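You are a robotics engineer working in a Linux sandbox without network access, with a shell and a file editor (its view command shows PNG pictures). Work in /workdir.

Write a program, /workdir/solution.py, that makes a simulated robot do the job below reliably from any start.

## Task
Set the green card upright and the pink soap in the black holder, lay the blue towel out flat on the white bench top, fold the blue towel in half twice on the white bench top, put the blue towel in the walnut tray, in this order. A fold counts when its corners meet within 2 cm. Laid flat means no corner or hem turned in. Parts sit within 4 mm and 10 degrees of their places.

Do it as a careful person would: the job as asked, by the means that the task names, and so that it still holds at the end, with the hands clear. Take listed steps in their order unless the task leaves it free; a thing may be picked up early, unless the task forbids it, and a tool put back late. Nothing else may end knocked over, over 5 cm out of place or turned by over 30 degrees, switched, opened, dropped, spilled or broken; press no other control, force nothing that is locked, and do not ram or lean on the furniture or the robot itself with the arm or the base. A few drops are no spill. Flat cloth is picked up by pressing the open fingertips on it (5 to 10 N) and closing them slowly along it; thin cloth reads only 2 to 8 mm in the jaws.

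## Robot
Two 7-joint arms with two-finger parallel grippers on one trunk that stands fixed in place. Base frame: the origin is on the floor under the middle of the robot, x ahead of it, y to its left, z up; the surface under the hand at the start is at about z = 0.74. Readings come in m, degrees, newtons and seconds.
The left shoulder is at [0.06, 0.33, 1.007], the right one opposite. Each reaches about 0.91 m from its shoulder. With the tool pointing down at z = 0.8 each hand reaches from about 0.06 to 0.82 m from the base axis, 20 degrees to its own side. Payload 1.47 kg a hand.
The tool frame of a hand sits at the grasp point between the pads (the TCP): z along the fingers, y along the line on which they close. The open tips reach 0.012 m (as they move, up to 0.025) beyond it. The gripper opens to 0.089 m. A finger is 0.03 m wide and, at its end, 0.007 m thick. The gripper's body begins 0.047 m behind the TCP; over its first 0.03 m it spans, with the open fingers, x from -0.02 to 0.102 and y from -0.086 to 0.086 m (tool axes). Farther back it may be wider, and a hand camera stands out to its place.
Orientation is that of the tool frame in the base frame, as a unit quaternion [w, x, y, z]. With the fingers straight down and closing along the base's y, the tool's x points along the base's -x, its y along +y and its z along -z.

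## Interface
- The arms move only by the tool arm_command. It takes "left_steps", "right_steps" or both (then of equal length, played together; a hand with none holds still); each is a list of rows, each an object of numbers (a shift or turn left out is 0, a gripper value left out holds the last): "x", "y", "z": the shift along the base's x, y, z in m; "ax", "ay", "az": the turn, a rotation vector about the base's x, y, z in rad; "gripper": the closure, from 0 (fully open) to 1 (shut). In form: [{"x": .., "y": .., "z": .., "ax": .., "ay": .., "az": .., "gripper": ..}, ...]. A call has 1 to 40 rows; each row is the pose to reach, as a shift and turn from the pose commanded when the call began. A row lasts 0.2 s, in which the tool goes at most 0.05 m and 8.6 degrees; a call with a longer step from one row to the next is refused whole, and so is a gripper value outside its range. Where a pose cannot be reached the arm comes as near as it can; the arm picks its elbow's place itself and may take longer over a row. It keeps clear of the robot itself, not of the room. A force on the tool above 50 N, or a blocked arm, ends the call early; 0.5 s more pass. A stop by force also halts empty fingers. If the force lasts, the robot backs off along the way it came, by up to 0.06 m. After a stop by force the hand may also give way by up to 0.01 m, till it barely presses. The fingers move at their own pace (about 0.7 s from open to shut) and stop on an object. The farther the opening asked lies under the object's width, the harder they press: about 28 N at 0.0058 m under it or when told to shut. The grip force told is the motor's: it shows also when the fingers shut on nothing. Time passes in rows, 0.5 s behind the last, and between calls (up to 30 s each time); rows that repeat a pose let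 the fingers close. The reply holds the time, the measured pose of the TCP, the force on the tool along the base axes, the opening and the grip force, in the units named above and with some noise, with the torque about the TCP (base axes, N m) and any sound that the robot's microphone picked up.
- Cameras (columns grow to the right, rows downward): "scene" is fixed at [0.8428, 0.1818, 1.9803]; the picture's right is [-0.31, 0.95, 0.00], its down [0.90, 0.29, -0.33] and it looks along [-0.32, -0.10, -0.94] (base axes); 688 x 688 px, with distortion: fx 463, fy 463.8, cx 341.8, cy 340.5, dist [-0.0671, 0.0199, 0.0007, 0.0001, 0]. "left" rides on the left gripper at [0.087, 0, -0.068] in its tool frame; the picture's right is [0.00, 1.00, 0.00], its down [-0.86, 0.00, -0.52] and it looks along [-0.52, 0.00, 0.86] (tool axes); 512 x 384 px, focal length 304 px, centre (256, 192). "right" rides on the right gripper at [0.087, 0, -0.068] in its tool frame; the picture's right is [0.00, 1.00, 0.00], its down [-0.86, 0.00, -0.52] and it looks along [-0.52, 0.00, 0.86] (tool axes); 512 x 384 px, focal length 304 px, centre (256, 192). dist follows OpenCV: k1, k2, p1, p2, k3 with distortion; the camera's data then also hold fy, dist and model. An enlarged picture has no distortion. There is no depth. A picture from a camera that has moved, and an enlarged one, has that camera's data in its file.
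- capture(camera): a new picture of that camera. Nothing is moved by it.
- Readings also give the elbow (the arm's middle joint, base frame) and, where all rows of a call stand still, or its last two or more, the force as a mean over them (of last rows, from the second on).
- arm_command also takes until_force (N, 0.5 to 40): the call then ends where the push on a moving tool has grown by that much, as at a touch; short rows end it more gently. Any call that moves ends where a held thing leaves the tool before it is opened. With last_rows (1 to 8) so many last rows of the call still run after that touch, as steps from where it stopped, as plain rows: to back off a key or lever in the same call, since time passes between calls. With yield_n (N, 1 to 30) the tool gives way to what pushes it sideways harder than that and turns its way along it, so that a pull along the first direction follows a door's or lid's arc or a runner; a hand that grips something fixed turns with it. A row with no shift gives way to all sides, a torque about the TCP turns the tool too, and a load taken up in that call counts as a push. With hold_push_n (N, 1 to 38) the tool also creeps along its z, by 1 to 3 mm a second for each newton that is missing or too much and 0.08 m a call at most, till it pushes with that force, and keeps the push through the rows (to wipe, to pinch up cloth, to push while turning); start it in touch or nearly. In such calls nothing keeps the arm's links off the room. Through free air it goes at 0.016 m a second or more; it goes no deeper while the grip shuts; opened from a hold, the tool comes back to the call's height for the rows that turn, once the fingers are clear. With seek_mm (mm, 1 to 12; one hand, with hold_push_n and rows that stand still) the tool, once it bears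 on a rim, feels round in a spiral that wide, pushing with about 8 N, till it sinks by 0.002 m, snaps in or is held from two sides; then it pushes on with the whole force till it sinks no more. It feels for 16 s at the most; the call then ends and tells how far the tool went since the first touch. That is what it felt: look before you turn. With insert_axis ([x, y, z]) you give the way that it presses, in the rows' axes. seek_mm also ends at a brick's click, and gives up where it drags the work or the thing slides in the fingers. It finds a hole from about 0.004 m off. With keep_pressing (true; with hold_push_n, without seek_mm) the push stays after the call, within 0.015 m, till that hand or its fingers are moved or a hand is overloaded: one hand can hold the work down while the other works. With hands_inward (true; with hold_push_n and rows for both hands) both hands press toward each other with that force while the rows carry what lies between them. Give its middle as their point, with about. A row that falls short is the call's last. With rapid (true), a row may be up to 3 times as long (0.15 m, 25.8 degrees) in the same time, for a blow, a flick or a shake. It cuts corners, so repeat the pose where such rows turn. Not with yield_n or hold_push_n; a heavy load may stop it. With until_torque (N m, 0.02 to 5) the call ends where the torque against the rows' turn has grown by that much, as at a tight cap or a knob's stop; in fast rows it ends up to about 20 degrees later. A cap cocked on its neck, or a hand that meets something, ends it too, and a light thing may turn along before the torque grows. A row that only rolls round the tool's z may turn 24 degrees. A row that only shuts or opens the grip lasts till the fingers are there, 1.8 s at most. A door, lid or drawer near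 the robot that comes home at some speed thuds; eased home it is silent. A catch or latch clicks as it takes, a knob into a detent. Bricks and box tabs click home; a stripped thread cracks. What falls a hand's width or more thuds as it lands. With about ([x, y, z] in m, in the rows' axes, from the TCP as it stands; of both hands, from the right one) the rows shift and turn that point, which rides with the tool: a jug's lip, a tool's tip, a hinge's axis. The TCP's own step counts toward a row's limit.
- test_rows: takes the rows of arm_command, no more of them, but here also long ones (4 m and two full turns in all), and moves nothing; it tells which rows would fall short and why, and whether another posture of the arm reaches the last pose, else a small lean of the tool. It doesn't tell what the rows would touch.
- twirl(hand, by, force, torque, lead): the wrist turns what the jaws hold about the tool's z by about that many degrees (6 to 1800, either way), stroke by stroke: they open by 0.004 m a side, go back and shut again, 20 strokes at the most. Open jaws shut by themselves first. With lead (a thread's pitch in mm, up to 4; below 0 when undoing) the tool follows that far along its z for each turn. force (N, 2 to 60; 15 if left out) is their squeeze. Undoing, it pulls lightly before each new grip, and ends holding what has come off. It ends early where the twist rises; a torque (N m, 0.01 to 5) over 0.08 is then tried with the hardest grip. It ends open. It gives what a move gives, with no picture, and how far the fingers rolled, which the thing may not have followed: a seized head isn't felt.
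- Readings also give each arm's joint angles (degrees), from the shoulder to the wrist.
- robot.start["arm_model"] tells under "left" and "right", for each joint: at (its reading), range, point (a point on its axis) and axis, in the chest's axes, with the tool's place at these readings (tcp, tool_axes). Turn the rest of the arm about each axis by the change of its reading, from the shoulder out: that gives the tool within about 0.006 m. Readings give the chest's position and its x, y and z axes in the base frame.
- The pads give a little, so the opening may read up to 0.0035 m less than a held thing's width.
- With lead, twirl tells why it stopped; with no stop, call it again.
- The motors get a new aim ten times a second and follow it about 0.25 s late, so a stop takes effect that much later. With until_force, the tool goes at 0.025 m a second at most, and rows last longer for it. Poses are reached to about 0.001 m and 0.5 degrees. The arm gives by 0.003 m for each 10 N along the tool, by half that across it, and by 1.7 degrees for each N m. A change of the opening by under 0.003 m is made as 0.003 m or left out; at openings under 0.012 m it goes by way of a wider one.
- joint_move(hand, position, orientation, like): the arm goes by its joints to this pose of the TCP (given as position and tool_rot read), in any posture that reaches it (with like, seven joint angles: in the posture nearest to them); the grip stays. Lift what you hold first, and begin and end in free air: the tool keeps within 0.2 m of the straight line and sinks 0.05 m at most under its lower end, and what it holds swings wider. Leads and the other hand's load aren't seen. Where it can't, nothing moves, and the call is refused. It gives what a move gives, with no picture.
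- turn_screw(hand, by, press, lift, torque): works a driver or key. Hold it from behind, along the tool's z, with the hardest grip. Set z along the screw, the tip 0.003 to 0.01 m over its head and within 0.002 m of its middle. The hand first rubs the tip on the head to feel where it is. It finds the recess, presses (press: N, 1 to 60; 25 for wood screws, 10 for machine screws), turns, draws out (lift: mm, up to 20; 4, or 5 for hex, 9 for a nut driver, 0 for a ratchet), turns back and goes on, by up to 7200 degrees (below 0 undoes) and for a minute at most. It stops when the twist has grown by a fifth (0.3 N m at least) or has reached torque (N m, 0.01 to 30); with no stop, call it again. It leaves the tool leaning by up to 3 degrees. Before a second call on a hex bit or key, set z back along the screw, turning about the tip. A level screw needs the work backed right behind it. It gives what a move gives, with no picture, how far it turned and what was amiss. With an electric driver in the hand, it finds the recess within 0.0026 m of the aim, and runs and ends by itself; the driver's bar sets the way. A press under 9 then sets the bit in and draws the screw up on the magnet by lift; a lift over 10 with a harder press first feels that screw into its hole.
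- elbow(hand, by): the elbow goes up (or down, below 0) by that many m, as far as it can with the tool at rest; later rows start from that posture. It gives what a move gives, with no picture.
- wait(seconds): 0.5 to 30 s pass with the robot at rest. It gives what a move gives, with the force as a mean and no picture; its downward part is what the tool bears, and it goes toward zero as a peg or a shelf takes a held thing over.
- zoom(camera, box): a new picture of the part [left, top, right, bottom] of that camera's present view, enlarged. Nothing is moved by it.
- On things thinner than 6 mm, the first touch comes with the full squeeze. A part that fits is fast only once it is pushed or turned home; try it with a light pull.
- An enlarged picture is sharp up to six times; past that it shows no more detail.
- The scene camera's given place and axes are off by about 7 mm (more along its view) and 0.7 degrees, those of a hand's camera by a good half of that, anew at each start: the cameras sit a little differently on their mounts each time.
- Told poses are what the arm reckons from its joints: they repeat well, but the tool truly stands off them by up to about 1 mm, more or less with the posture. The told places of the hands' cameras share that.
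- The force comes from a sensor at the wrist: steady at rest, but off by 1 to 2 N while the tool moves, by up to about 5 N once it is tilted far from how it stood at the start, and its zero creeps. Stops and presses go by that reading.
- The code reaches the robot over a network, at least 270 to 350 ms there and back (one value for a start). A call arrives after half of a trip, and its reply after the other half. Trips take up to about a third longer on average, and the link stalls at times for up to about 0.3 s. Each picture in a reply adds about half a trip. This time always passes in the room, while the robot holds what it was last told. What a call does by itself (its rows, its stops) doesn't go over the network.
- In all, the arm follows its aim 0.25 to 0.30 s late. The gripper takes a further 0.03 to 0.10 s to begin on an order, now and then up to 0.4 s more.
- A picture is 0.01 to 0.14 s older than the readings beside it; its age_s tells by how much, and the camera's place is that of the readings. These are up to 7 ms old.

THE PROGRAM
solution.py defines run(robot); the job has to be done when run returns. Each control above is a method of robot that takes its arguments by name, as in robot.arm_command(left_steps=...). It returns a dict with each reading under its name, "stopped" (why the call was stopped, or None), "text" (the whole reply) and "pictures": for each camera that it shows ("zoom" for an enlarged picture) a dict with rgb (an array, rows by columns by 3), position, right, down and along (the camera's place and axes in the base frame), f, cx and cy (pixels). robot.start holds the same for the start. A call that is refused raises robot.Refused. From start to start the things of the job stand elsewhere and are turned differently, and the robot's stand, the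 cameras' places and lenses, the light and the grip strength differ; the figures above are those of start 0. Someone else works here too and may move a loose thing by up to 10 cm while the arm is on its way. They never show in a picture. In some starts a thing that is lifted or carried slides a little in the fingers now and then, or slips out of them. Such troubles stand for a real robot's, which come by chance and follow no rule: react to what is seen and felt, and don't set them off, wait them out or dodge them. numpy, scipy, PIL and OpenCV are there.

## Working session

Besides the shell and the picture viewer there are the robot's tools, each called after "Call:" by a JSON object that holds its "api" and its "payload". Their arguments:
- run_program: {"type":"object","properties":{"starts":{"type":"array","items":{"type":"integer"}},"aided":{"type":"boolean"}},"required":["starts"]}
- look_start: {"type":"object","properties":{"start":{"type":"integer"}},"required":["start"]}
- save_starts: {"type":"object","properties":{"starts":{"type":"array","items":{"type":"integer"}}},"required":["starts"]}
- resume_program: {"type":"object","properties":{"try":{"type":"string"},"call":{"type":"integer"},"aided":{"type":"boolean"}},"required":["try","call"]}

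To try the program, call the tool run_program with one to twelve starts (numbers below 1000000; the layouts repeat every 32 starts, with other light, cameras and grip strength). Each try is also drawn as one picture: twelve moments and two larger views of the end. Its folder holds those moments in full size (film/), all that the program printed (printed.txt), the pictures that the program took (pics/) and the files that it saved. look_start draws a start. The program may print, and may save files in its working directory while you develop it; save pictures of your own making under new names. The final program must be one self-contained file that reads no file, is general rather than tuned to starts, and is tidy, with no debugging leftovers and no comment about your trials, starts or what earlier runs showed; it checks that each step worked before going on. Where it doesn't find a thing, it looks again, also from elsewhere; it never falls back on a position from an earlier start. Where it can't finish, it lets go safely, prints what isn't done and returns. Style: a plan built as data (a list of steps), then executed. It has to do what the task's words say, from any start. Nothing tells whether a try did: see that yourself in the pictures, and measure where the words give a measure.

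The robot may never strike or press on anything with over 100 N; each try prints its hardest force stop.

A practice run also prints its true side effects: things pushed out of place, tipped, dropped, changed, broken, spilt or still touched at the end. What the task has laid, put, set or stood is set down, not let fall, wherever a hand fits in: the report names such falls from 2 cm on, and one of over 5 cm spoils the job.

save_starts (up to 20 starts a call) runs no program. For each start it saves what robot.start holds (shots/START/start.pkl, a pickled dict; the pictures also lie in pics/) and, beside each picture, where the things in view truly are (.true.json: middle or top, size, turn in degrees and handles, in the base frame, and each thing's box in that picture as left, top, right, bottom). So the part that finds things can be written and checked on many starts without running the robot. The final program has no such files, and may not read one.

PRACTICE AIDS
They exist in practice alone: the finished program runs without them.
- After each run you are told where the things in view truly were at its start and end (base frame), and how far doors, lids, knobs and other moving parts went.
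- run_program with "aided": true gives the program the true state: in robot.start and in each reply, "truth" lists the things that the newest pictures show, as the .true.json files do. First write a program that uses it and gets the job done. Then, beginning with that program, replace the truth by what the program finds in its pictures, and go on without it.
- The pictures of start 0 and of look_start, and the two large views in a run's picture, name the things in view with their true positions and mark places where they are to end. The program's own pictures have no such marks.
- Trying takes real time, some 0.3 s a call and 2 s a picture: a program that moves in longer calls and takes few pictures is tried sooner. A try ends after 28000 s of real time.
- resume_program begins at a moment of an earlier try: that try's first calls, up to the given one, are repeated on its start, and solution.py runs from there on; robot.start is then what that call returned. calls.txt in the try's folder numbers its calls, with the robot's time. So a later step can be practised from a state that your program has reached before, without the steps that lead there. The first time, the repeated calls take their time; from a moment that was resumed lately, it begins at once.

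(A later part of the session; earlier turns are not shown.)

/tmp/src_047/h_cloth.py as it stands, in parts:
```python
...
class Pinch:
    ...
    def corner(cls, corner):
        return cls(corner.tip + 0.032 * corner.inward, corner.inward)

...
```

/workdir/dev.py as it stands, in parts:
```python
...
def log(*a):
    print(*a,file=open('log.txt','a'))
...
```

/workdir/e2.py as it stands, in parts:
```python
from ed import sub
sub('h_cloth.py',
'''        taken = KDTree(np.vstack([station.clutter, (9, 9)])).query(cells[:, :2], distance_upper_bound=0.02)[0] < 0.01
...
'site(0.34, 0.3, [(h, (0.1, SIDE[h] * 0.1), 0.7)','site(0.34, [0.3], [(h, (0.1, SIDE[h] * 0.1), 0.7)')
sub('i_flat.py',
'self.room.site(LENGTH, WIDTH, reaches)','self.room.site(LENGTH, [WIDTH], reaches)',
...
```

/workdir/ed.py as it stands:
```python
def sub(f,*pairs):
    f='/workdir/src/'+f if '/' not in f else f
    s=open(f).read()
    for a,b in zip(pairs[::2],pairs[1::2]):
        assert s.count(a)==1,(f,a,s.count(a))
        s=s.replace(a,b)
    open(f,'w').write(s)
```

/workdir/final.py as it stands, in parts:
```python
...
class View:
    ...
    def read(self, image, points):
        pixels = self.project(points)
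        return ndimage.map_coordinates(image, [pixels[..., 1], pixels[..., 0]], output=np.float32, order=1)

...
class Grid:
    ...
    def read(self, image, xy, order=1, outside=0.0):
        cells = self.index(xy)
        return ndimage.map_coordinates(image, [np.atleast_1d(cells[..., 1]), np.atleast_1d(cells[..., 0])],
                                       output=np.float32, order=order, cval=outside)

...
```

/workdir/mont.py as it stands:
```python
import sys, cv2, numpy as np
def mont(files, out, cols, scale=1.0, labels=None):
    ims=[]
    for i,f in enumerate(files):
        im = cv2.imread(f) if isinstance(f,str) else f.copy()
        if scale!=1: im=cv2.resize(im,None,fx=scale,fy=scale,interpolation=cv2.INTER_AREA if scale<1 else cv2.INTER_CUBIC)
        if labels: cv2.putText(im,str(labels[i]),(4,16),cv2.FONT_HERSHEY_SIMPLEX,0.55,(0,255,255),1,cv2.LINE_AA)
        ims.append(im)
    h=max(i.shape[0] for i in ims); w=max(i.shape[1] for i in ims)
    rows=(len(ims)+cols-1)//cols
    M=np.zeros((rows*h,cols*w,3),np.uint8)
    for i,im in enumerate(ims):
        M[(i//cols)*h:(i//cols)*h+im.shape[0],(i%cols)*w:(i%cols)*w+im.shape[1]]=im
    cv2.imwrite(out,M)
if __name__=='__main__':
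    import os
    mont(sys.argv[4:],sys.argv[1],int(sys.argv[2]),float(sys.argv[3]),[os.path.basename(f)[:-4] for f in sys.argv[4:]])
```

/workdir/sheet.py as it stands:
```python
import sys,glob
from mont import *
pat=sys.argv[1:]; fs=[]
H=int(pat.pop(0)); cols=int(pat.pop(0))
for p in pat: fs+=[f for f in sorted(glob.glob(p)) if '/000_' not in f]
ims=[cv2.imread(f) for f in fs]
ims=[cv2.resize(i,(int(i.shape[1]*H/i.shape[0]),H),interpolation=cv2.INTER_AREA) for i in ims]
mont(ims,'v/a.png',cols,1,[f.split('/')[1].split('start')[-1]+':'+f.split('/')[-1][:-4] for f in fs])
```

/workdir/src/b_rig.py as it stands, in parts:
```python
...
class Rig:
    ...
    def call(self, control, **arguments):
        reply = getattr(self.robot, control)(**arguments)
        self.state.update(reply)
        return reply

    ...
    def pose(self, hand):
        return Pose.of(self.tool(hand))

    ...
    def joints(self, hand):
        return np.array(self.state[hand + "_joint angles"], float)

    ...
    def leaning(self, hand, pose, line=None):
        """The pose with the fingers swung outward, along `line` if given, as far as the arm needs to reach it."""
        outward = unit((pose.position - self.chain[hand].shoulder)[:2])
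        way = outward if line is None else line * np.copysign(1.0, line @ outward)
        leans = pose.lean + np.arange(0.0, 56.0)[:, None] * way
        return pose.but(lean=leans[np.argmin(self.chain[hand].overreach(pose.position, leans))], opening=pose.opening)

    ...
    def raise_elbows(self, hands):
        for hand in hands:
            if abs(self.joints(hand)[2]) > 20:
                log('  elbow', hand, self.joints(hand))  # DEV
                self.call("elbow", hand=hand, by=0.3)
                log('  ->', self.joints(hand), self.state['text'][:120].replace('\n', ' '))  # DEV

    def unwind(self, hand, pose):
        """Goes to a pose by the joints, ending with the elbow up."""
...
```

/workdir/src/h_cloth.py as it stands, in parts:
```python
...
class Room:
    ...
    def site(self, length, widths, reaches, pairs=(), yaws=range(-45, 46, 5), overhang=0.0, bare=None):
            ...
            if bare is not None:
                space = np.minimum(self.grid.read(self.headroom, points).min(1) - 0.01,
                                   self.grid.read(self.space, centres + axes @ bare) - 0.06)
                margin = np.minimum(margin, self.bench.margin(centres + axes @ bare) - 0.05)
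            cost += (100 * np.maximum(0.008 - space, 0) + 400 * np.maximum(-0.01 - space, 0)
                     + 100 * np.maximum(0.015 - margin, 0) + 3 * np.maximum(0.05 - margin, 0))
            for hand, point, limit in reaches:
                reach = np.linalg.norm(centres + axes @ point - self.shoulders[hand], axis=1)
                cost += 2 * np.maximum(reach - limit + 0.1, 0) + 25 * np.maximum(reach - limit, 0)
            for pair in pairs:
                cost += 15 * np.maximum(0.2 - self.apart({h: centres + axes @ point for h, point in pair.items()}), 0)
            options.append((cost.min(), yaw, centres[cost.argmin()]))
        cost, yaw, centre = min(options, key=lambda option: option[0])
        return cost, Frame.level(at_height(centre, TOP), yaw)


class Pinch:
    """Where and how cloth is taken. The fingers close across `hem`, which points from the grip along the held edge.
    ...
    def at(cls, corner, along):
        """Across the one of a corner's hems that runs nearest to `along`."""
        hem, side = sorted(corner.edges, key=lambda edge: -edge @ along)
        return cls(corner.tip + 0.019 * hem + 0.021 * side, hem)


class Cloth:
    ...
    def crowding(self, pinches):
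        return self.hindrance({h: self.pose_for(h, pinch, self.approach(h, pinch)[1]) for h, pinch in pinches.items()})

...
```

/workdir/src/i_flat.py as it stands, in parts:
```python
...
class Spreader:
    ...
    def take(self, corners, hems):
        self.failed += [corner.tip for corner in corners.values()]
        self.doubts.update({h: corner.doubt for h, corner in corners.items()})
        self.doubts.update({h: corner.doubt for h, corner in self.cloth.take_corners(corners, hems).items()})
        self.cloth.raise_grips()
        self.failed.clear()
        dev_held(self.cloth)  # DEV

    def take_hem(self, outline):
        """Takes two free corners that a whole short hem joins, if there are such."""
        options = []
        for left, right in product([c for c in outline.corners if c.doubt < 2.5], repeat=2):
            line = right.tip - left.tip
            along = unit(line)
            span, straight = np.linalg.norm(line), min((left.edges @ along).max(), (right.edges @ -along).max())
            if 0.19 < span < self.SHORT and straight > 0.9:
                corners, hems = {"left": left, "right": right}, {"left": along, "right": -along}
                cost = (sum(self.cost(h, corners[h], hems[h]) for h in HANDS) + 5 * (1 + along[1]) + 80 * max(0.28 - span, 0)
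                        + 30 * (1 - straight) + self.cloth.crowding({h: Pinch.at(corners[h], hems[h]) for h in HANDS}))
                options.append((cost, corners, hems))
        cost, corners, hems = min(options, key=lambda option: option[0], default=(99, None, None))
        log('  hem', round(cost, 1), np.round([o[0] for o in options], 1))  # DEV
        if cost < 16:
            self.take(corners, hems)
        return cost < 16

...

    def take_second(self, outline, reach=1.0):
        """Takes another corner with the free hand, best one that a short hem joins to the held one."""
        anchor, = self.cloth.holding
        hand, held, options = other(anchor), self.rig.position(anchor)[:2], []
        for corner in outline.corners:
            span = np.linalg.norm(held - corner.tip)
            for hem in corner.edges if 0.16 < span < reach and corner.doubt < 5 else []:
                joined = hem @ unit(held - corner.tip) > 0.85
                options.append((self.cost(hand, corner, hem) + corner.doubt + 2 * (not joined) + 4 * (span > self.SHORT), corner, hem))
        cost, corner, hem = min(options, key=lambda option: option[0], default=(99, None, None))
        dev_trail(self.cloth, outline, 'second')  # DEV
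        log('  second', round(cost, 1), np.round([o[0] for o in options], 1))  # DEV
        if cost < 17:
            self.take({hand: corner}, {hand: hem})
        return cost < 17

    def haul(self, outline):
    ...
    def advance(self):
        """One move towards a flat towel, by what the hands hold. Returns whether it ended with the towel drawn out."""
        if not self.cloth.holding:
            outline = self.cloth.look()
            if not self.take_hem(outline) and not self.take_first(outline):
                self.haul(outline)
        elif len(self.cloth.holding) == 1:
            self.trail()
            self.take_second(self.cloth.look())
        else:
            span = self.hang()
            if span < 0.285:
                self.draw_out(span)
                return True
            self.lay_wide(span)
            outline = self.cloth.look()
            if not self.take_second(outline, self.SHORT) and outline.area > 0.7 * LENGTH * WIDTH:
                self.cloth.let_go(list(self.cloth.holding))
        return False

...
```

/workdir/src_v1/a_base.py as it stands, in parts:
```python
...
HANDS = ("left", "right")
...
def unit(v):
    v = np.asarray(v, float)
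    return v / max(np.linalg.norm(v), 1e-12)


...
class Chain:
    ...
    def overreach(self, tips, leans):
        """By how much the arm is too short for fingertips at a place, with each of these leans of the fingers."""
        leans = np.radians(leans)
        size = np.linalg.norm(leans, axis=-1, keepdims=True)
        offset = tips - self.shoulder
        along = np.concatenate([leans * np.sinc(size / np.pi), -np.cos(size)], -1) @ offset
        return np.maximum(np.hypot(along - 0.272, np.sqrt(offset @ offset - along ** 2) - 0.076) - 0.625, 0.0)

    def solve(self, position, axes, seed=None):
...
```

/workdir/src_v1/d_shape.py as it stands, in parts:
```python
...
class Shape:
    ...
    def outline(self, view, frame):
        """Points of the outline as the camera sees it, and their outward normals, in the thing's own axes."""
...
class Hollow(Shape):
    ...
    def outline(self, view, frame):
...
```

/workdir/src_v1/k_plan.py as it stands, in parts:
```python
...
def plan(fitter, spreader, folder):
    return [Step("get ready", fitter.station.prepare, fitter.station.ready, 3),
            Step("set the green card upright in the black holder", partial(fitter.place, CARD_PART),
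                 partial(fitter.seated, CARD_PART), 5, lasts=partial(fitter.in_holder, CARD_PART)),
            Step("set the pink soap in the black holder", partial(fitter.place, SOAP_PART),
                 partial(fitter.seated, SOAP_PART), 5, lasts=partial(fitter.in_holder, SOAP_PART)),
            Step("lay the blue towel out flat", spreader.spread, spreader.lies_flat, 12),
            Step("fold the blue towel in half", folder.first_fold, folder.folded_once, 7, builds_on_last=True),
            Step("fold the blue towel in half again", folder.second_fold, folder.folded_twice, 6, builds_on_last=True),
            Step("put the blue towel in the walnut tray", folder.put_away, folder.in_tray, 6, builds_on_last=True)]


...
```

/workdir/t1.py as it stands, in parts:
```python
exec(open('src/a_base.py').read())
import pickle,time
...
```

View /workdir/v/a.png

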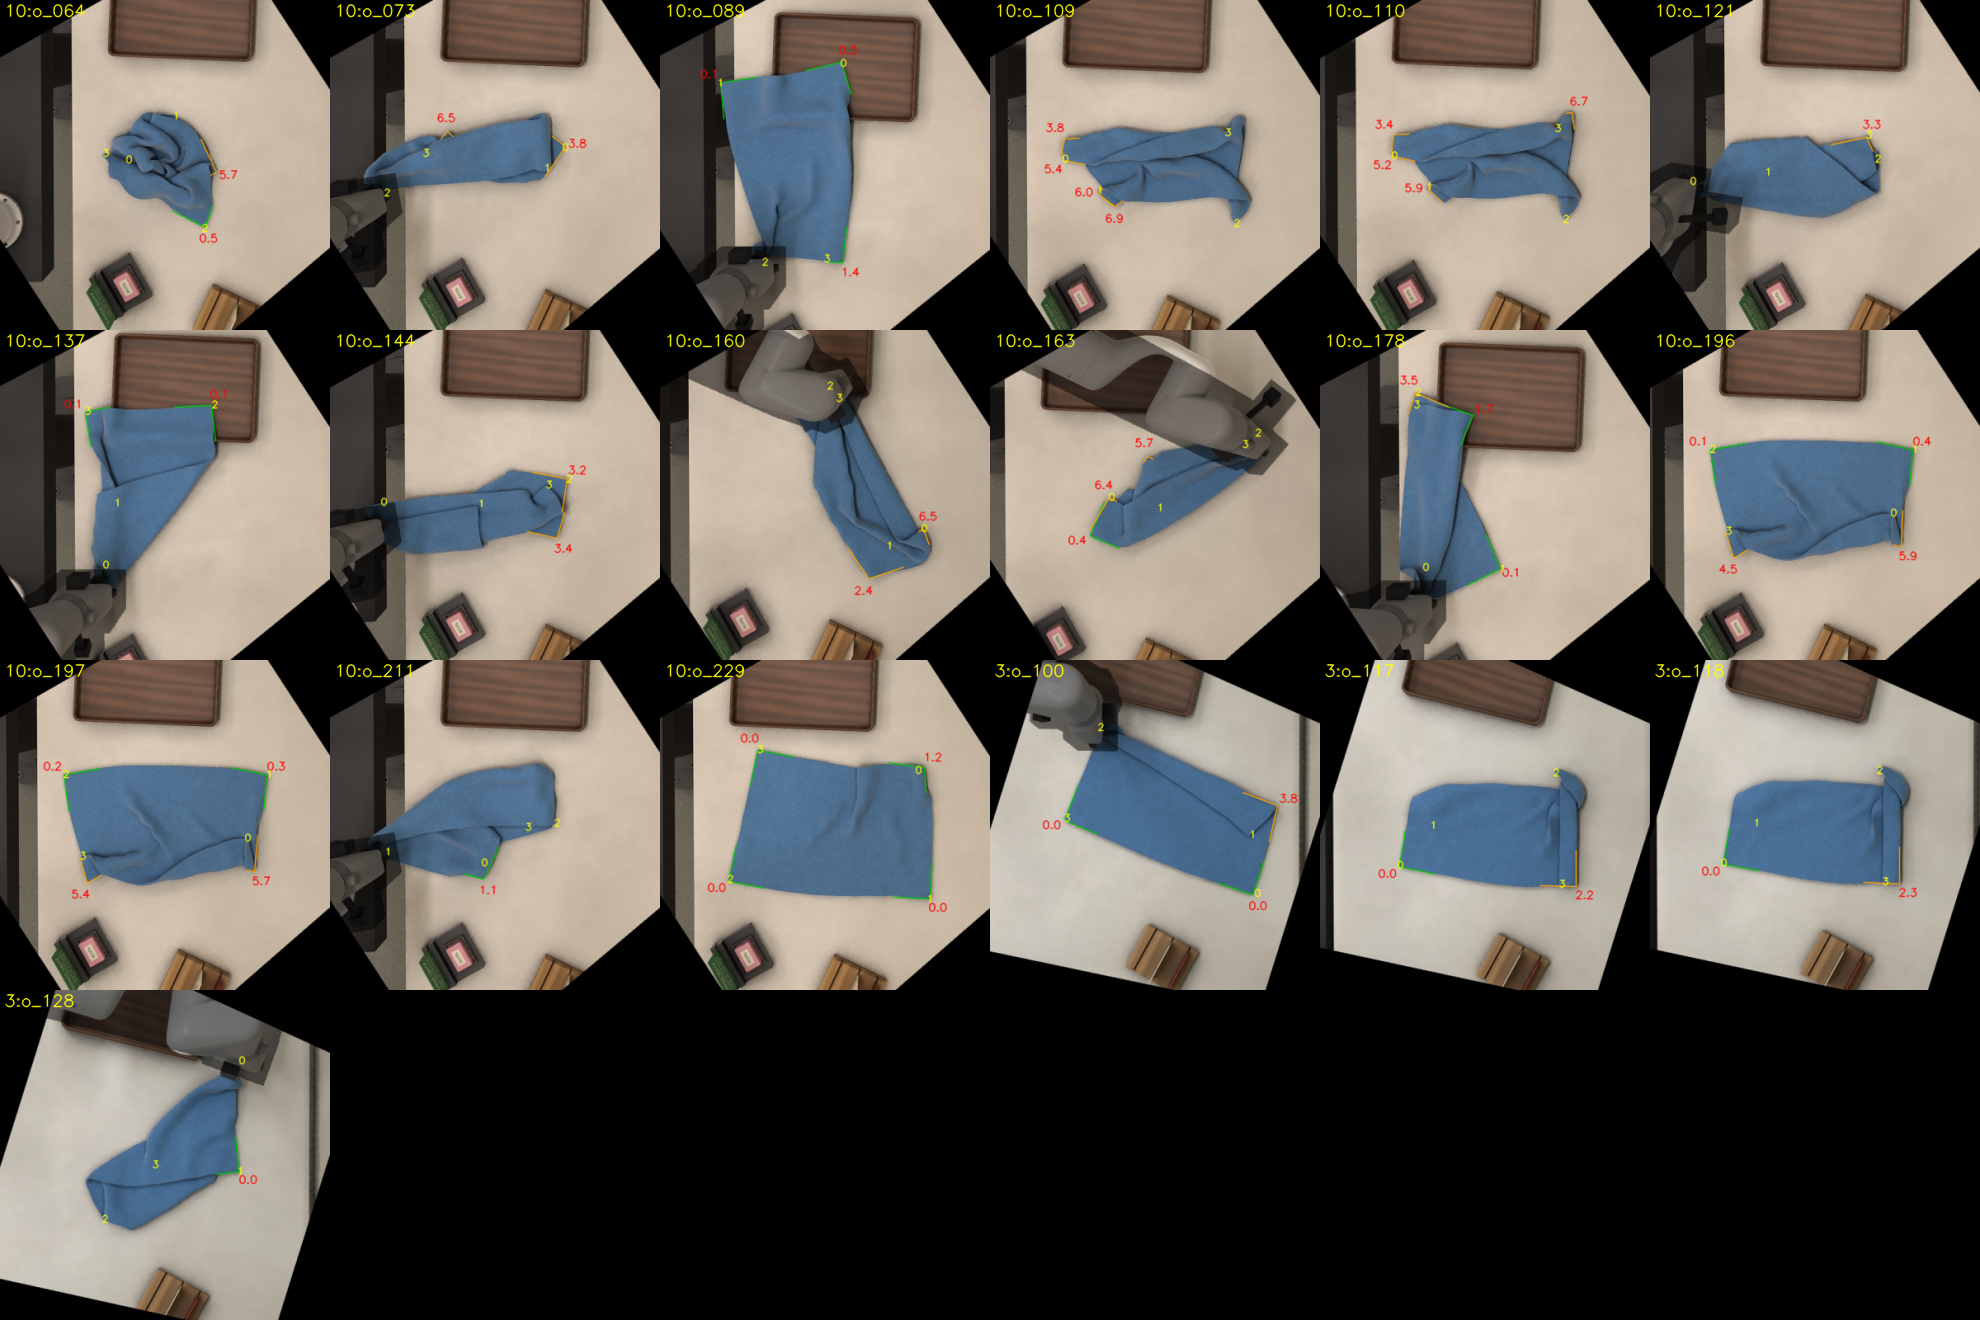

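```bash
cd /workdir; sed -n '200,216p' runs/112_start14/calls.txt | cut -c1-160; ls runs/112_start14/pics | grep -E '^2(0|1)[0-9]_.*png' | tr '\n' ' '; python3 sheet.py 420 4 'runs/112_start14/pics/20[1-9]_*.png' 'runs/112_start14/pics/21[0-6]_*.png'
```

```text
200 392.3 s zoom
201 392.9 s zoom
202 398.2 s arm_command
203 398.6 s capture
204 400.7 s arm_command
205 404.2 s arm_command
206 408.8 s arm_command
207 409.2 s zoom
208 413.9 s arm_command
209 416.4 s arm_command
210 417.8 s arm_command
211 419.5 s arm_command
212 422.8 s arm_command
213 424.6 s joint_move
214 425.0 s zoom
215 429.1 s arm_command
216 429.5 s zoom
200_zoom.png 204_zoom.png 205_zoom.png 210_zoom.png 211_zoom.png 213_right.png 216_zoom.png 
```

View /workdir/v/a.png

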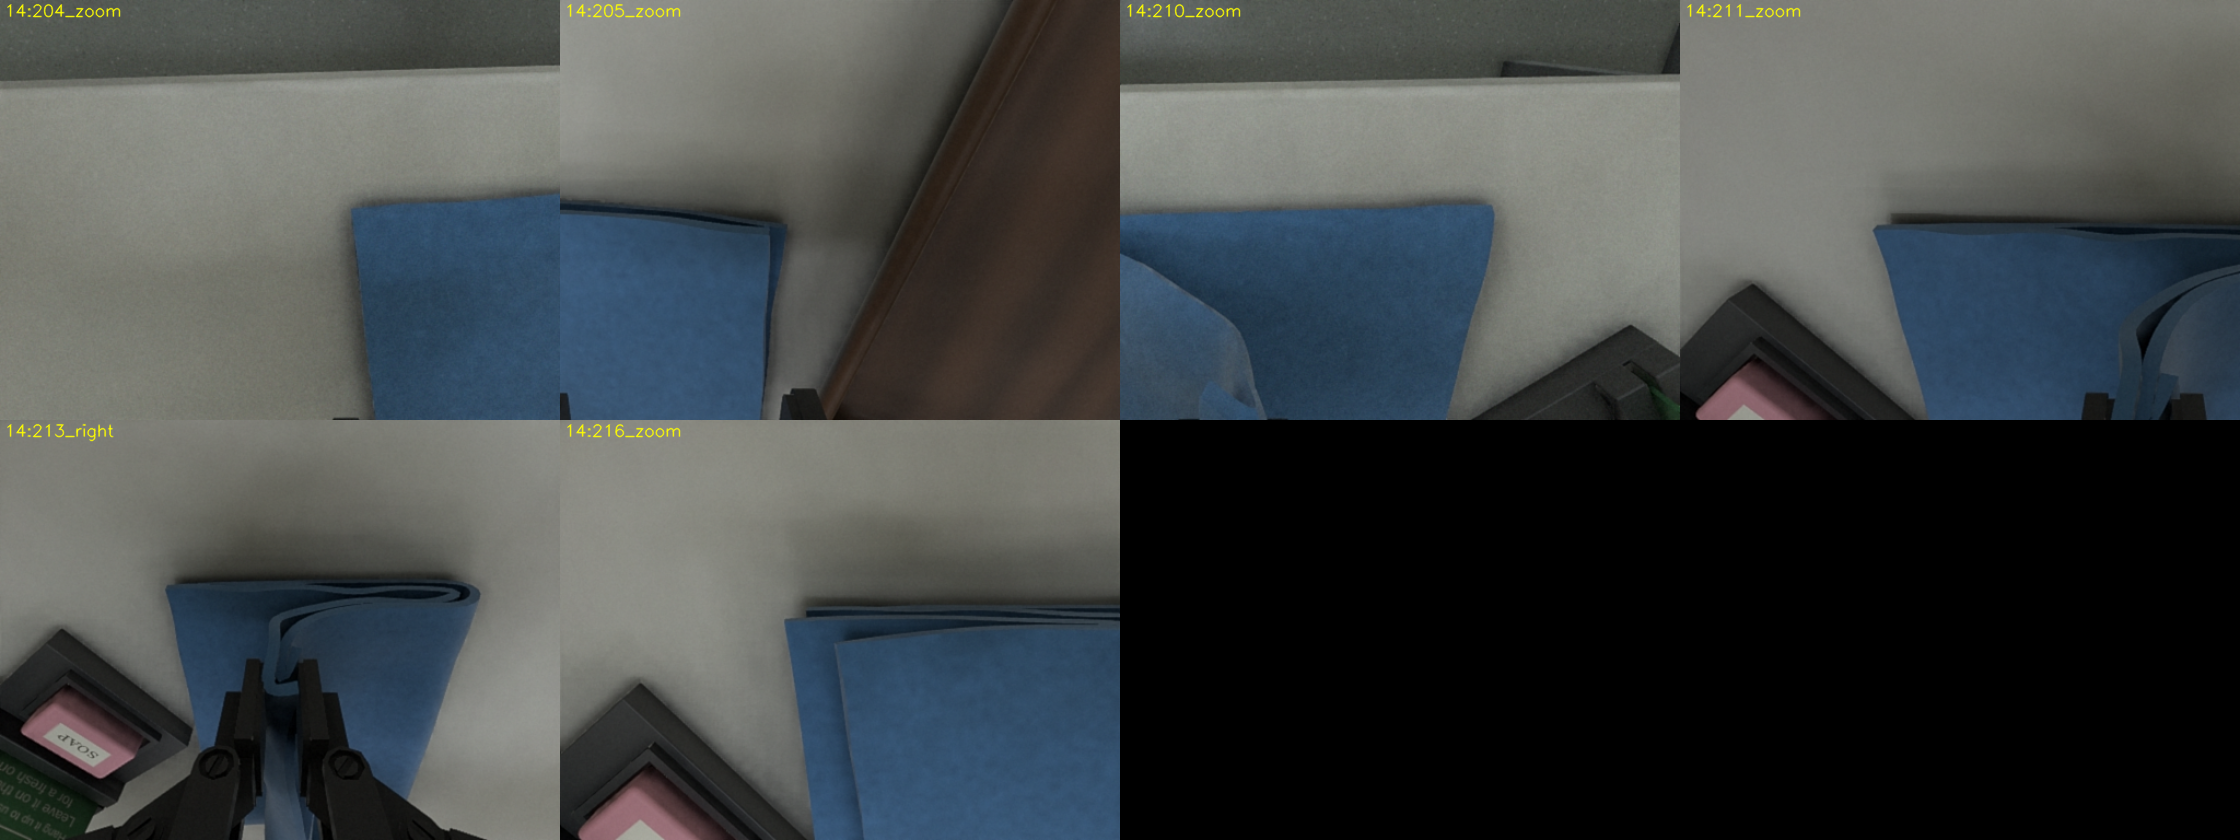

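```bash
cd /workdir; python3 sheet.py 380 5 $(ls runs/112_start14/pics/*.png | tail -14 | head -13) 'runs/112_start14/o_214.png' 'runs/112_start14/o_247.png'
```

```text
(no output)
```

View /workdir/v/a.png

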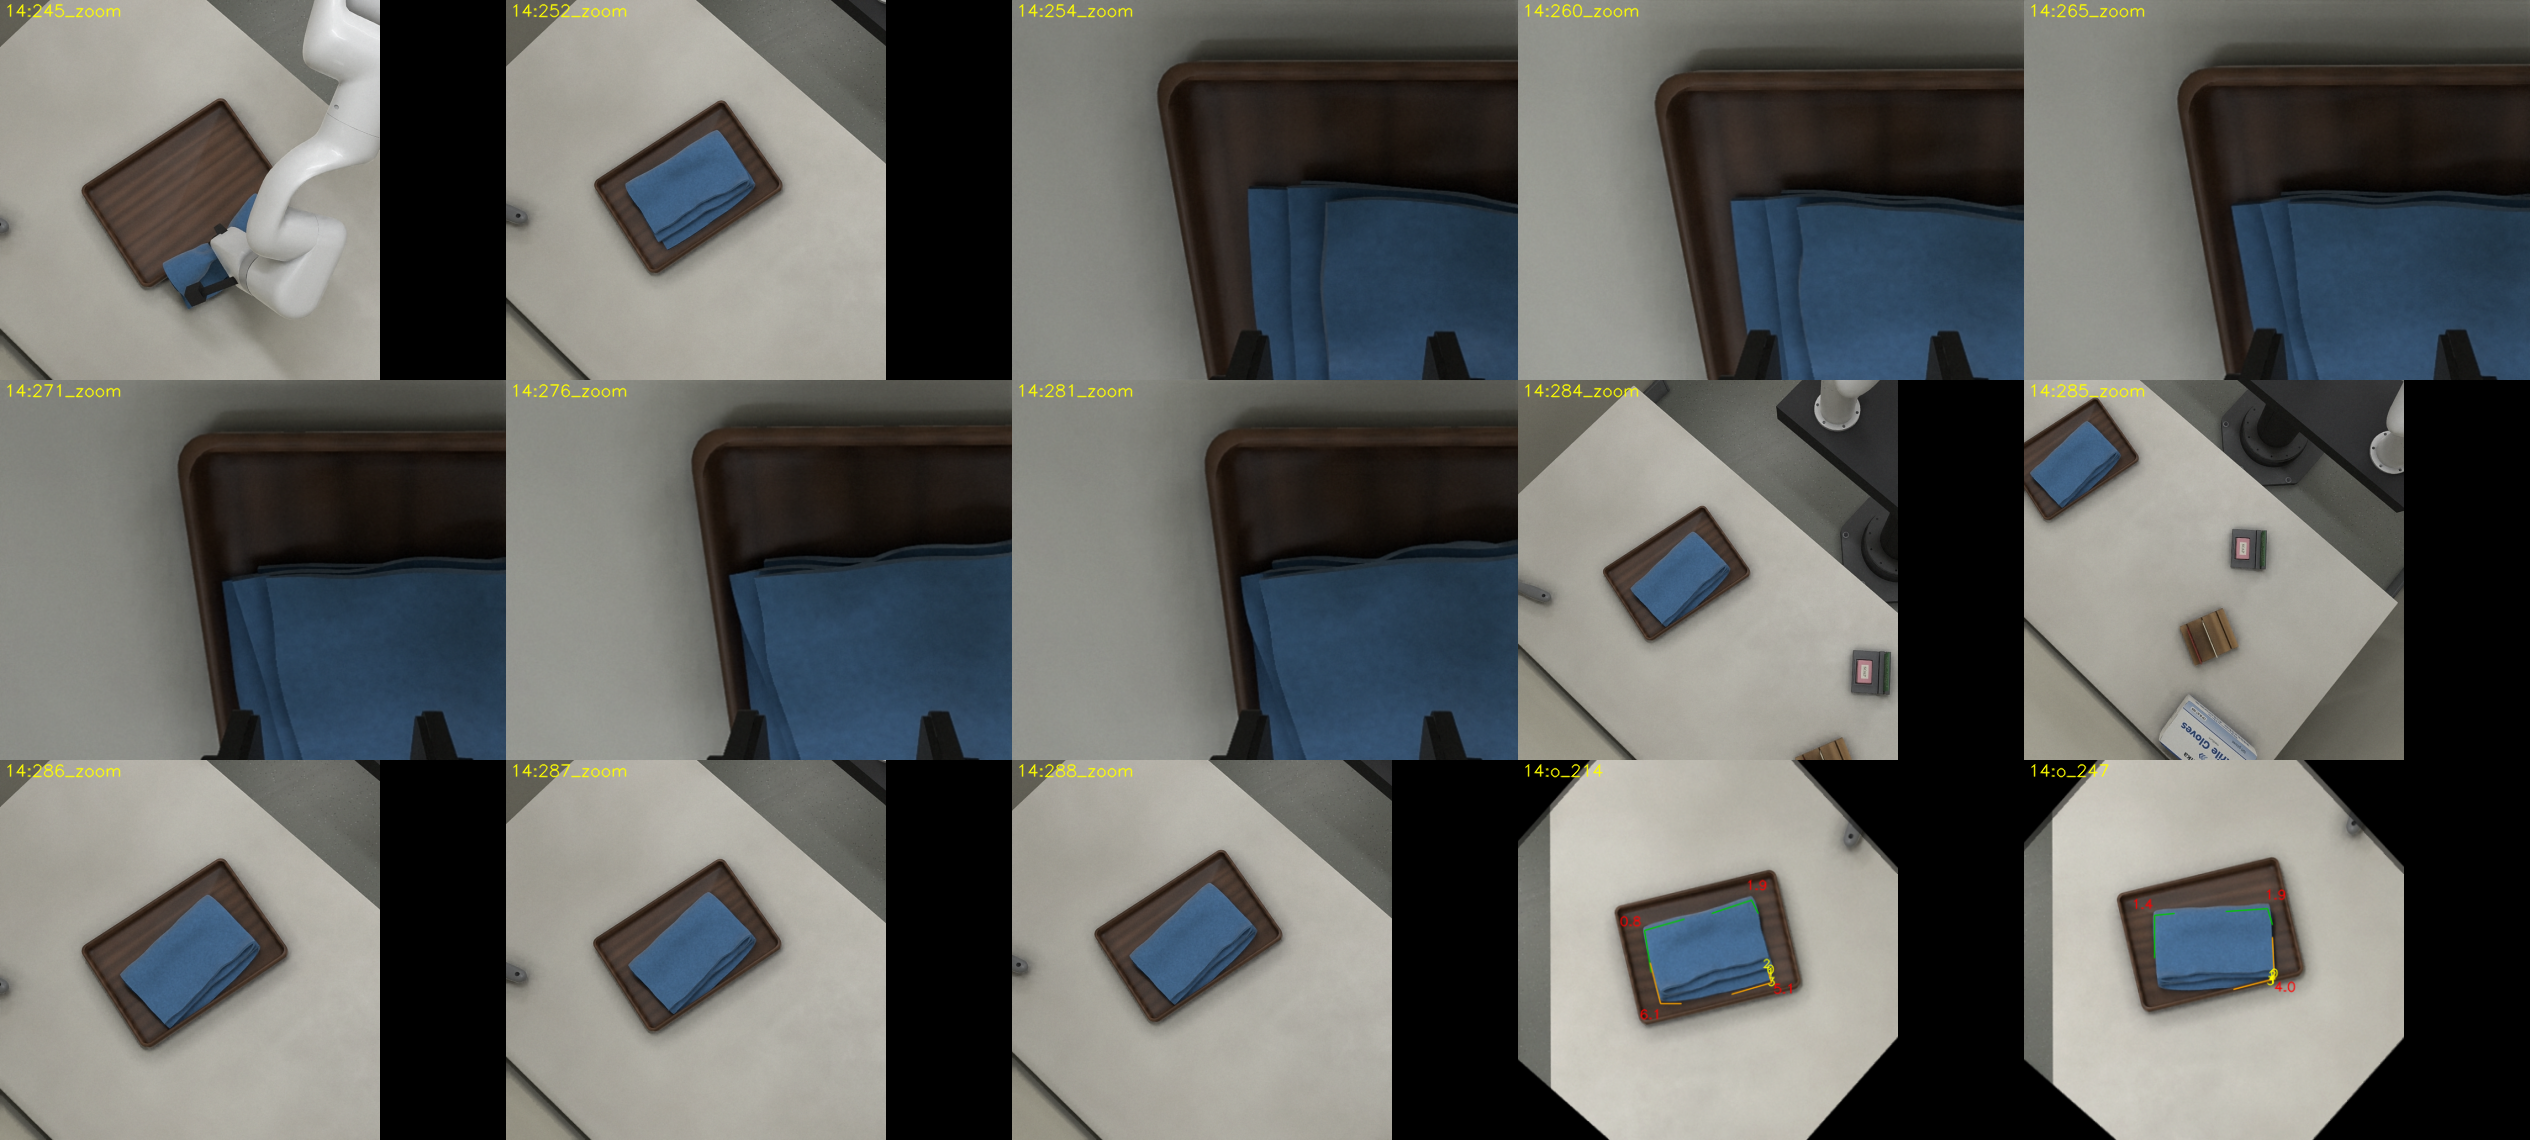

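```bash
cd /workdir; cat > e1.py <<'EOF'
from ed import sub
sub('a_base.py',
'''        """By how much the arm is too short for fingertips at a place, with each of these leans of the fingers."""''',
'''        """By how much fingertips at a place are too far for the arm, or too near, with each of these leans of the fingers."""''',
'''        return np.maximum(np.hypot(along - 0.272, np.sqrt(offset @ offset - along ** 2) - 0.076) - 0.625, 0.0)
''','''        wrist = np.hypot(along - 0.272, np.sqrt(offset @ offset - along ** 2) - 0.076)
        return np.abs(wrist - np.clip(wrist, 0.21, 0.625))
''')
sub('b_rig.py',
'''"""The pose with the fingers swung outward, along `line` if given, as far as the arm needs to reach it."""''',
'''"""The pose with the fingers swung out or in, along `line` if given, as far as the arm needs to reach it."""''',
'''        way = outward if line is None else line * np.copysign(1.0, line @ outward)
        leans = pose.lean + np.arange(0.0, 56.0)[:, None] * way
''','''        way = outward if line is None else line * np.copysign(1.0, line @ outward)
        leans = pose.lean + np.outer(sorted(range(55, -26, -1), key=abs), way)
''',
'''            if abs(self.joints(hand)[2]) > 20:
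                log('  elbow', hand, self.joints(hand))  # DEV
                self.call("elbow", hand=hand, by=0.3)
                log('  ->', self.joints(hand), self.state['text'][:120].replace('\\n', ' '))  # DEV
''','''            if abs(np.sin(np.radians(self.joints(hand)[1:3])).prod()) > 0.22:
                self.call("elbow", hand=hand, by=0.3)
''')
sub('h_cloth.py',
'''cost += 2 * np.maximum(reach - limit + 0.1, 0) + 25 * np.maximum(reach - limit, 0)''',
'''cost += 2 * np.maximum(reach - limit + 0.1, 0) + 25 * np.abs(reach - np.clip(reach, 0.29, limit))''')
sub('i_flat.py',
'''    def take_hem(self, outline):
        """Takes two free corners that a whole short hem joins, if there are such."""
        options = []
        for left, right in product([c for c in outline.corners if c.doubt < 2.5], repeat=2):
            line = right.tip - left.tip
            along = unit(line)
            span, straight = np.linalg.norm(line), min((left.edges @ along).max(), (right.edges @ -along).max())
            if 0.19 < span < self.SHORT and straight > 0.9:
                corners, hems = {"left": left, "right": right}, {"left": along, "right": -along}
                cost = (sum(self.cost(h, corners[h], hems[h]) for h in HANDS) + 5 * (1 + along[1]) + 80 * max(0.28 - span, 0)
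                        + 30 * (1 - straight) + self.cloth.crowding({h: Pinch.at(corners[h], hems[h]) for h in HANDS}))
                options.append((cost, corners, hems))
''','''    def take_pair(self, outline):
        """Takes two free corners, if there are such; best those that a whole short hem joins."""
        options = []
        for left, right in product([c for c in outline.corners if c.doubt < 2.5], repeat=2):
            span, along = np.linalg.norm(right.tip - left.tip), unit(right.tip - left.tip)
            if span > 0.19 and along[1] < 0.4:
                corners, hems = {"left": left, "right": right}, {"left": along, "right": -along}
                cost = (sum(self.cost(h, corners[h], hems[h]) + corners[h].doubt + 10 * (1 - (corners[h].edges @ hems[h]).max())
                            for h in HANDS) + 3 * (1 + along[1]) + 80 * max(0.28 - span, 0) + 4 * (span > self.SHORT)
                        + self.cloth.crowding({h: Pinch.at(corners[h], hems[h]) for h in HANDS}))
                options.append((cost, corners, hems))
''',
"log('  hem', round","log('  pair', round",
'if not self.take_hem(outline) and','if not self.take_pair(outline) and',
'''    def take_second(self, outline, reach=1.0):''','''    def take_second(self, outline, reach=1.0, limit=17):''',
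'''                options.append((self.cost(hand, corner, hem) + corner.doubt + 2 * (not joined) + 4 * (span > self.SHORT), corner, hem))
''','''                cost = corner.doubt + 2 * (not joined) + 4 * (span > self.SHORT) + 60 * max(0.225 - span, 0)
                options.append((cost + self.cost(hand, corner, hem), corner, hem))
''',
'''        if cost < 17:
            self.take({hand: corner}, {hand: hem})
        return cost < 17
''','''        if cost < limit:
            self.take({hand: corner}, {hand: hem})
        return cost < limit
''',
'''            if not self.take_second(outline, self.SHORT) and outline.area > 0.7 * LENGTH * WIDTH:
''','''            spare = sum(corner.doubt < 1 for corner in outline.corners) > 1
            if not self.take_second(outline, self.SHORT, 7 if spare else 14) and spare:
''')
sub('k_plan.py','spreader.lies_flat, 12)','spreader.lies_flat, 20)')
EOF
python3 e1.py; python3 -c "exec(open('dev.py').read())"; sed -n 1,223p src/g_parts.py | grep -n -A16 'def seated'; grep -n -A12 'class Tray' src/d_shape.py
```

```text
201:    def seated(self, part):
202-        """Whether a hand's camera shows the part in its seat."""
203-        station, hand = self.station, self.choose_hand(part)
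204-        if not self.in_holder(part):
205-            return False
206-
207-        def hover(holder):
208-            poses = [Pose(at_height(holder.outward(part.seat), TOP + 0.125), holder.yaw + turn_by, opening=MAX_OPENING)
209-                     for turn_by in (-90, -65, -115)]
210-            return self.rig.leaning(hand, next(p for p in poses if abs(self.rig.roll(hand, p)) < 168))
211-
212-        seat = station.home_in(hand, HOLDER, hover) @ Frame.level(part.seat, 0)
213-        view = self.eyes.look(hand, part.shape.corners(seat, 0.02))
214-        shape, play = (SLOTTED_CARD, 0.02) if part.shape is CARD else (SUNK_SOAP, 0.003)
215-        frame, share = shape.fit(view, seat, shape.colour(view), (0.01, 0.003, 0.002, play, 0.03, 0.1))
216-        middle = seat.inward(frame.outward(UP * shape.bounds[1, 2] / 2)) - UP * shape.bounds[1, 2] / 2
217-        log('seated', part.shape.name, share, middle * 1000, frame.tilt, wrap(frame.yaw - seat.yaw))  # DEV
```

```bash
cd /workdir; cat src/g_parts.py; grep -n -B1 -A8 'TRAY =' src/d_shape.py
```

```text
# ---------------------------------------------------------------- the card and the soap

class Part:
    """A thing that goes into the holder, and how it is handled."""

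    def __init__(self, shape, seat, sink, leeway, grasp_height, turns, spare, feel):
        self.shape, self.seat, self.sink, self.leeway = shape, seat, sink, leeway
        self.grasp_height, self.turns, self.spare, self.feel = grasp_height, turns, spare, feel

    def width(self, turn_by):
        return self.shape.size[0 if turn_by % 180 else 1]


CARD_PART = Part(CARD, Holder.SLOT, sink=0.014, leeway=(0.0025, 0.004, 0.004), grasp_height=0.048, turns=(0, 180),
                 spare=0.02, feel=[(0, 0), (0, 1.2), (0, -1.2), (0, 2.4), (0, -2.4)])
SOAP_PART = Part(SOAP, Holder.RECESS, sink=0.0055, leeway=(0.004, 0.007, 0.004), grasp_height=0.0035,
                 turns=(90, 270, 0, 180), spare=0.013, feel=[(0, 0), (0, 0), (0, 1.5), (0, -1.5), (1.5, 0), (-1.5, 0)])


class Fitter:
    """Sets parts into the holder."""

    def __init__(self, station):
        self.station, self.rig, self.eyes = station, station.rig, station.eyes
        self.trued, self.depth_error = set(), 0.0
        self.taken_from, self.off_middle = None, 0.0

    def choose_hand(self, part):
        if self.station.held:
            return next(iter(self.station.held))
        places = [self.station.where(shape).origin for shape in (part.shape, HOLDER)]
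        reach = {h: max(np.linalg.norm((p - self.rig.chain[h].shoulder)[:2]) for p in places) for h in HANDS}
        return "left" if reach["left"] < max(0.69, reach["right"]) else "right"

    def awkwardness(self, hand, pose, opening, obstacles):
        roll = abs(self.rig.roll(hand, pose))
        return roll / 180 + 5 * (roll > 170) + 1000 * max(0.0, 0.006 - pose.clearance(obstacles, opening))

    def grasp(self, hand, part, frame):
        """The best pose in which to take a part, and by how much it is turned against the part."""
        obstacles = self.station.obstacles([part.shape]) if part.shape is SOAP else []
        options = []
        for turn_by in part.turns:
            opening = part.width(turn_by) + part.spare
            pose = Pose(frame.outward(UP * part.grasp_height), frame.yaw + turn_by, opening=opening)
            pose = self.rig.leaning(hand, pose)
            uneven = opening * abs(pose.axes[2, 1])
            cost = self.awkwardness(hand, pose, opening, obstacles) + 2 * (turn_by not in part.turns[:2]) + 500 * uneven
            options.append((cost, turn_by, pose.but(UP * max(0.0, uneven / 2 - 0.003), opening=opening)))
        return min(options, key=lambda option: option[:2])[1:]

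    def take(self, hand, part, lift=0.03):
        """Grips and lifts a part. Returns whether this grasp will do for setting it in."""
        def hover(frame):
            height = max(frame.origin[2] + part.shape.size[2] + 0.03, TOP + 0.09)
            return self.grasp(hand, part, frame)[1].but(z=height, opening=0.075)

        frame = self.station.home_in(hand, part.shape, hover)
        turn_by, pose = self.grasp(hand, part, frame)
        above = pose.but(z=frame.origin[2] + part.shape.size[2] + 0.008, opening=pose.opening)
        self.rig.go({hand: self.rig.route(hand, above.but(z=self.rig.position(hand)[2], opening=pose.opening), 0) + [above]}, 0.12)
        if self.rig.move({hand: [pose]}, 0.025, until_force=6):
            raise Trouble(f"the fingers met something beside the {part.shape.name}")
        self.rig.play({hand: [pose.but(opening=part.width(turn_by) + gap) for gap in (0.009, 0.005)]
                       + [pose.but(opening=max(0.0, part.width(turn_by) - 0.008))] * 3})
        upright = Pose(UP * (pose.position[2] - frame.origin[2]), turn_by,
                       (pose.lean @ direction(pose.heading)) * direction(turn_by))
        self.station.held[hand], self.depth_error = (part.shape, upright.tool.inverse()), 0.0
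        self.taken_from = part, frame
        self.measure_grip(hand, part)
        if part.shape is SOAP:
            self.depth_error = self.station.held[hand][1].origin[2] - upright.tool.inverse().origin[2]
            self.station.held[hand] = part.shape, upright.tool.inverse()
        self.rig.go({hand: [self.rig.leaning(hand, pose.but(UP * lift))]}, 0.06)
        del self.station.things[part.shape]
        return turn_by in part.turns[:2]

    def lose(self, hand, part):
        """Opens the empty fingers and takes them up."""
        del self.station.held[hand]
        self.station.things.pop(part.shape, None)
        self.rig.grip({hand: part.width(0) + part.spare})
        self.rig.rise([hand], TOP + 0.11)
        raise Trouble(f"the {part.shape.name} is not in the hand")

    def measure_grip(self, hand, part):
        """Sees anew how a part sits between the fingers."""
        if self.rig.opening(hand) < min(part.shape.size[:2]) - 0.005:
            self.lose(hand, part)
        tool = self.rig.tool(hand)
        expected = tool @ self.station.held[hand][1]
        view = self.eyes.look(hand, part.shape.corners(expected, 0.012))
        if part.shape is SOAP:
            view.clear[:] = 1
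        frame, share = part.shape.fit(view, expected, part.shape.colour(view), (0.004, 0.004, 0.002, 0.02, 0.02, 0.005))
        log('in hand', share, (tool.inverse() @ frame).origin * 1000, np.degrees(turn_vector(expected.axes.T @ frame.axes)))  # DEV
        if not np.any(part.shape.colour(view) > 0.5):
            self.lose(hand, part)
        if share < 0.3:
            raise Trouble(f"the {part.shape.name} does not sit well in the hand")
        self.station.held[hand] = part.shape, Frame(-UP * self.depth_error, np.eye(3)) @ tool.inverse() @ frame

    def seating(self, hand, part, holder):
        """The pose of the hand that puts the held part in its seat."""
        def cost(pose):
            if part.shape is CARD:
                return self.awkwardness(hand, pose, 0.0, [])
            return self.awkwardness(hand, pose, 0.0, []) + 2 * (direction(pose.heading) @ holder.axes[:2, 1] > 0)

        grip = self.station.held[hand][1]
        return min((Pose.of(holder @ Frame.level(part.seat, yaw) @ grip.inverse()) for yaw in (0, 180)), key=cost)

    def lower(self, hand, pose, height):
        """Lowers a held part, gently from that height above a pose on. Returns how far above the pose it ends."""
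        start = pose.but(UP * height)
        self.rig.go({hand: [pose.but(z=self.rig.position(hand)[2]), start, start]}, 0.08)
        self.rig.go({hand: [start]})
        self.rig.move({hand: [pose.but(UP * -0.002)]}, 0.008, until_force=3.5)
        log('lowered', (self.rig.position(hand) - pose.position) * 1000, self.rig.force(hand), str(self.rig.state['stopped'])[:20])  # DEV
        return self.rig.position(hand)[2] - pose.position[2]

    def release(self, hand, part, frame):
        pose, width = self.rig.pose(hand), self.rig.opening(hand)
        self.rig.play({hand: [pose.but(opening=width + share * part.spare) for share in (0.3, 0.6, 1.0, 1.0)]})
        del self.station.held[hand]
        self.station.things[part.shape] = frame
        self.rig.go({hand: [self.rig.leaning(hand, pose.but(z=TOP + 0.11))]}, 0.12)

    def set_down(self, hand, part, frame):
        pose = Pose.of(frame @ self.station.held[hand][1].inverse())
        self.rig.travel({hand: pose.but(UP * 0.03)}, TOP + 0.13)
        self.lower(hand, pose, part.sink + 0.001)
        self.release(hand, part, frame)

    def set_aside(self, hand, part):
        """Puts a held part down where the hand can take it from any side."""
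        yaw = (self.rig.tool(hand) @ self.station.held[hand][1]).yaw
        self.set_down(hand, part, Frame.level(at_height(self.station.free_spots(hand, 0.1)[0], TOP), yaw))

    def put_back(self):
        """Returns a part that is still in a hand to where it was taken."""
        for hand in list(self.station.held):
            self.set_down(hand, *self.taken_from)

    def true_up(self, hand):
        """Corrects the hand camera's distance from the fingertips by what two opposite views of the holder disagree in."""
        line = unit(Eyes.FINGERTIPS.mean(0) - self.eyes.mount[hand].origin)
        for _ in range(3):
            places, drifts = [], []
            for roll in (-80, 80) if self.rig.roll(hand, self.rig.pose(hand)) < 0 else (80, -80):
                def hover(at):
                    heading = self.rig.chain[hand].azimuth(at.origin) + roll
                    return self.rig.leaning(hand, Pose(at_height(at.origin, TOP + 0.11), heading, opening=MAX_OPENING))

                places.append(self.station.home_in(hand, HOLDER, hover).outward(Holder.RECESS))
                ray, shift = places[-1] - self.station.last_view.position, self.rig.tool(hand).axes @ line
                drifts.append(shift - ray * shift[2] / ray[2])
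            gap, drift = places[1] - places[0], drifts[0] - drifts[1]
            distance = gap @ drift / (drift @ drift)
            log('true up', distance * 1000, (distance * drift - gap) * 1000)  # DEV
            if abs(distance) < 0.012 and np.linalg.norm(distance * drift - gap) < 0.004:
                self.eyes.offset[hand] = self.eyes.offset[hand] + distance * line
                self.trued.add(hand)
                return

    def slide_card(self, hand):
        """Shifts the card along the slot by as much as it was seen to be off."""
        seat = self.station.things[HOLDER] @ Frame.level(Holder.SLOT, 0)
        error, self.off_middle = self.off_middle * seat.axes[:, 0], 0.0
        self.take(hand, CARD_PART, lift=0.004)
        self.lower(hand, self.rig.pose(hand).but(-error - UP * 0.004), 0.004)
        self.release(hand, CARD_PART, seat)

    def place(self, part):
        if any(load is not part.shape for load, _ in self.station.held.values()):
            self.put_back()
        hand = self.choose_hand(part)
        if hand not in self.station.held:
            if hand not in self.trued:
                self.true_up(hand)
            if part.shape is CARD and self.in_holder(part):
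                return self.slide_card(hand)
            if not self.take(hand, part):
                self.set_aside(hand, part)
                self.take(hand, part)
        for offset in part.feel:
            holder = self.station.home_in(hand, HOLDER, lambda at: self.seating(hand, part, at).but(z=TOP + 0.1))
            self.measure_grip(hand, part)
            dev_parts(self, hand, part, holder)  # DEV
            pose = self.seating(hand, part, holder).but(holder.axes[:, :2] @ offset / 1000)
            if self.lower(hand, pose, part.sink + 0.004) < 0.55 * part.sink:
                return self.release(hand, part, holder @ Frame.level(part.seat, 0))
            self.rig.go({hand: [pose.but(z=TOP + 0.1)]}, 0.08)
        raise Trouble(f"the {part.shape.name} does not go into the holder")

    def in_holder(self, part):
        return self.station.level(part.shape) == TOP + part.seat[2]

    def seated(self, part):
        """Whether a hand's camera shows the part in its seat."""
        station, hand = self.station, self.choose_hand(part)
        if not self.in_holder(part):
            return False

        def hover(holder):
            poses = [Pose(at_height(holder.outward(part.seat), TOP + 0.125), holder.yaw + turn_by, opening=MAX_OPENING)
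                     for turn_by in (-90, -65, -115)]
            return self.rig.leaning(hand, next(p for p in poses if abs(self.rig.roll(hand, p)) < 168))

        seat = station.home_in(hand, HOLDER, hover) @ Frame.level(part.seat, 0)
        view = self.eyes.look(hand, part.shape.corners(seat, 0.02))
        shape, play = (SLOTTED_CARD, 0.02) if part.shape is CARD else (SUNK_SOAP, 0.003)
        frame, share = shape.fit(view, seat, shape.colour(view), (0.01, 0.003, 0.002, play, 0.03, 0.1))
        middle = seat.inward(frame.outward(UP * shape.bounds[1, 2] / 2)) - UP * shape.bounds[1, 2] / 2
        log('seated', part.shape.name, share, middle * 1000, frame.tilt, wrap(frame.yaw - seat.yaw))  # DEV
        if share < 0.5:
            del station.things[part.shape]
            return False
        station.things[part.shape] = Frame.level(at_height(frame.origin, seat.origin[2]), frame.yaw)
        self.off_middle = middle[0]
        return np.all(np.abs(middle) < part.leeway) and frame.tilt < 7.5 and abs(wrap(frame.yaw - seat.yaw)) < 7
207-SOAP = Shape("pink soap", [[(-0.0275, -0.0175, 0.0), (0.0275, 0.0175, 0.019)]], pinkness, rounding=0.003)
208:TRAY = Shape("walnut tray", [[(-0.155, -0.1125, 0.0), (0.155, 0.1125, 0.024)]], brownness, enough=0.3)
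```

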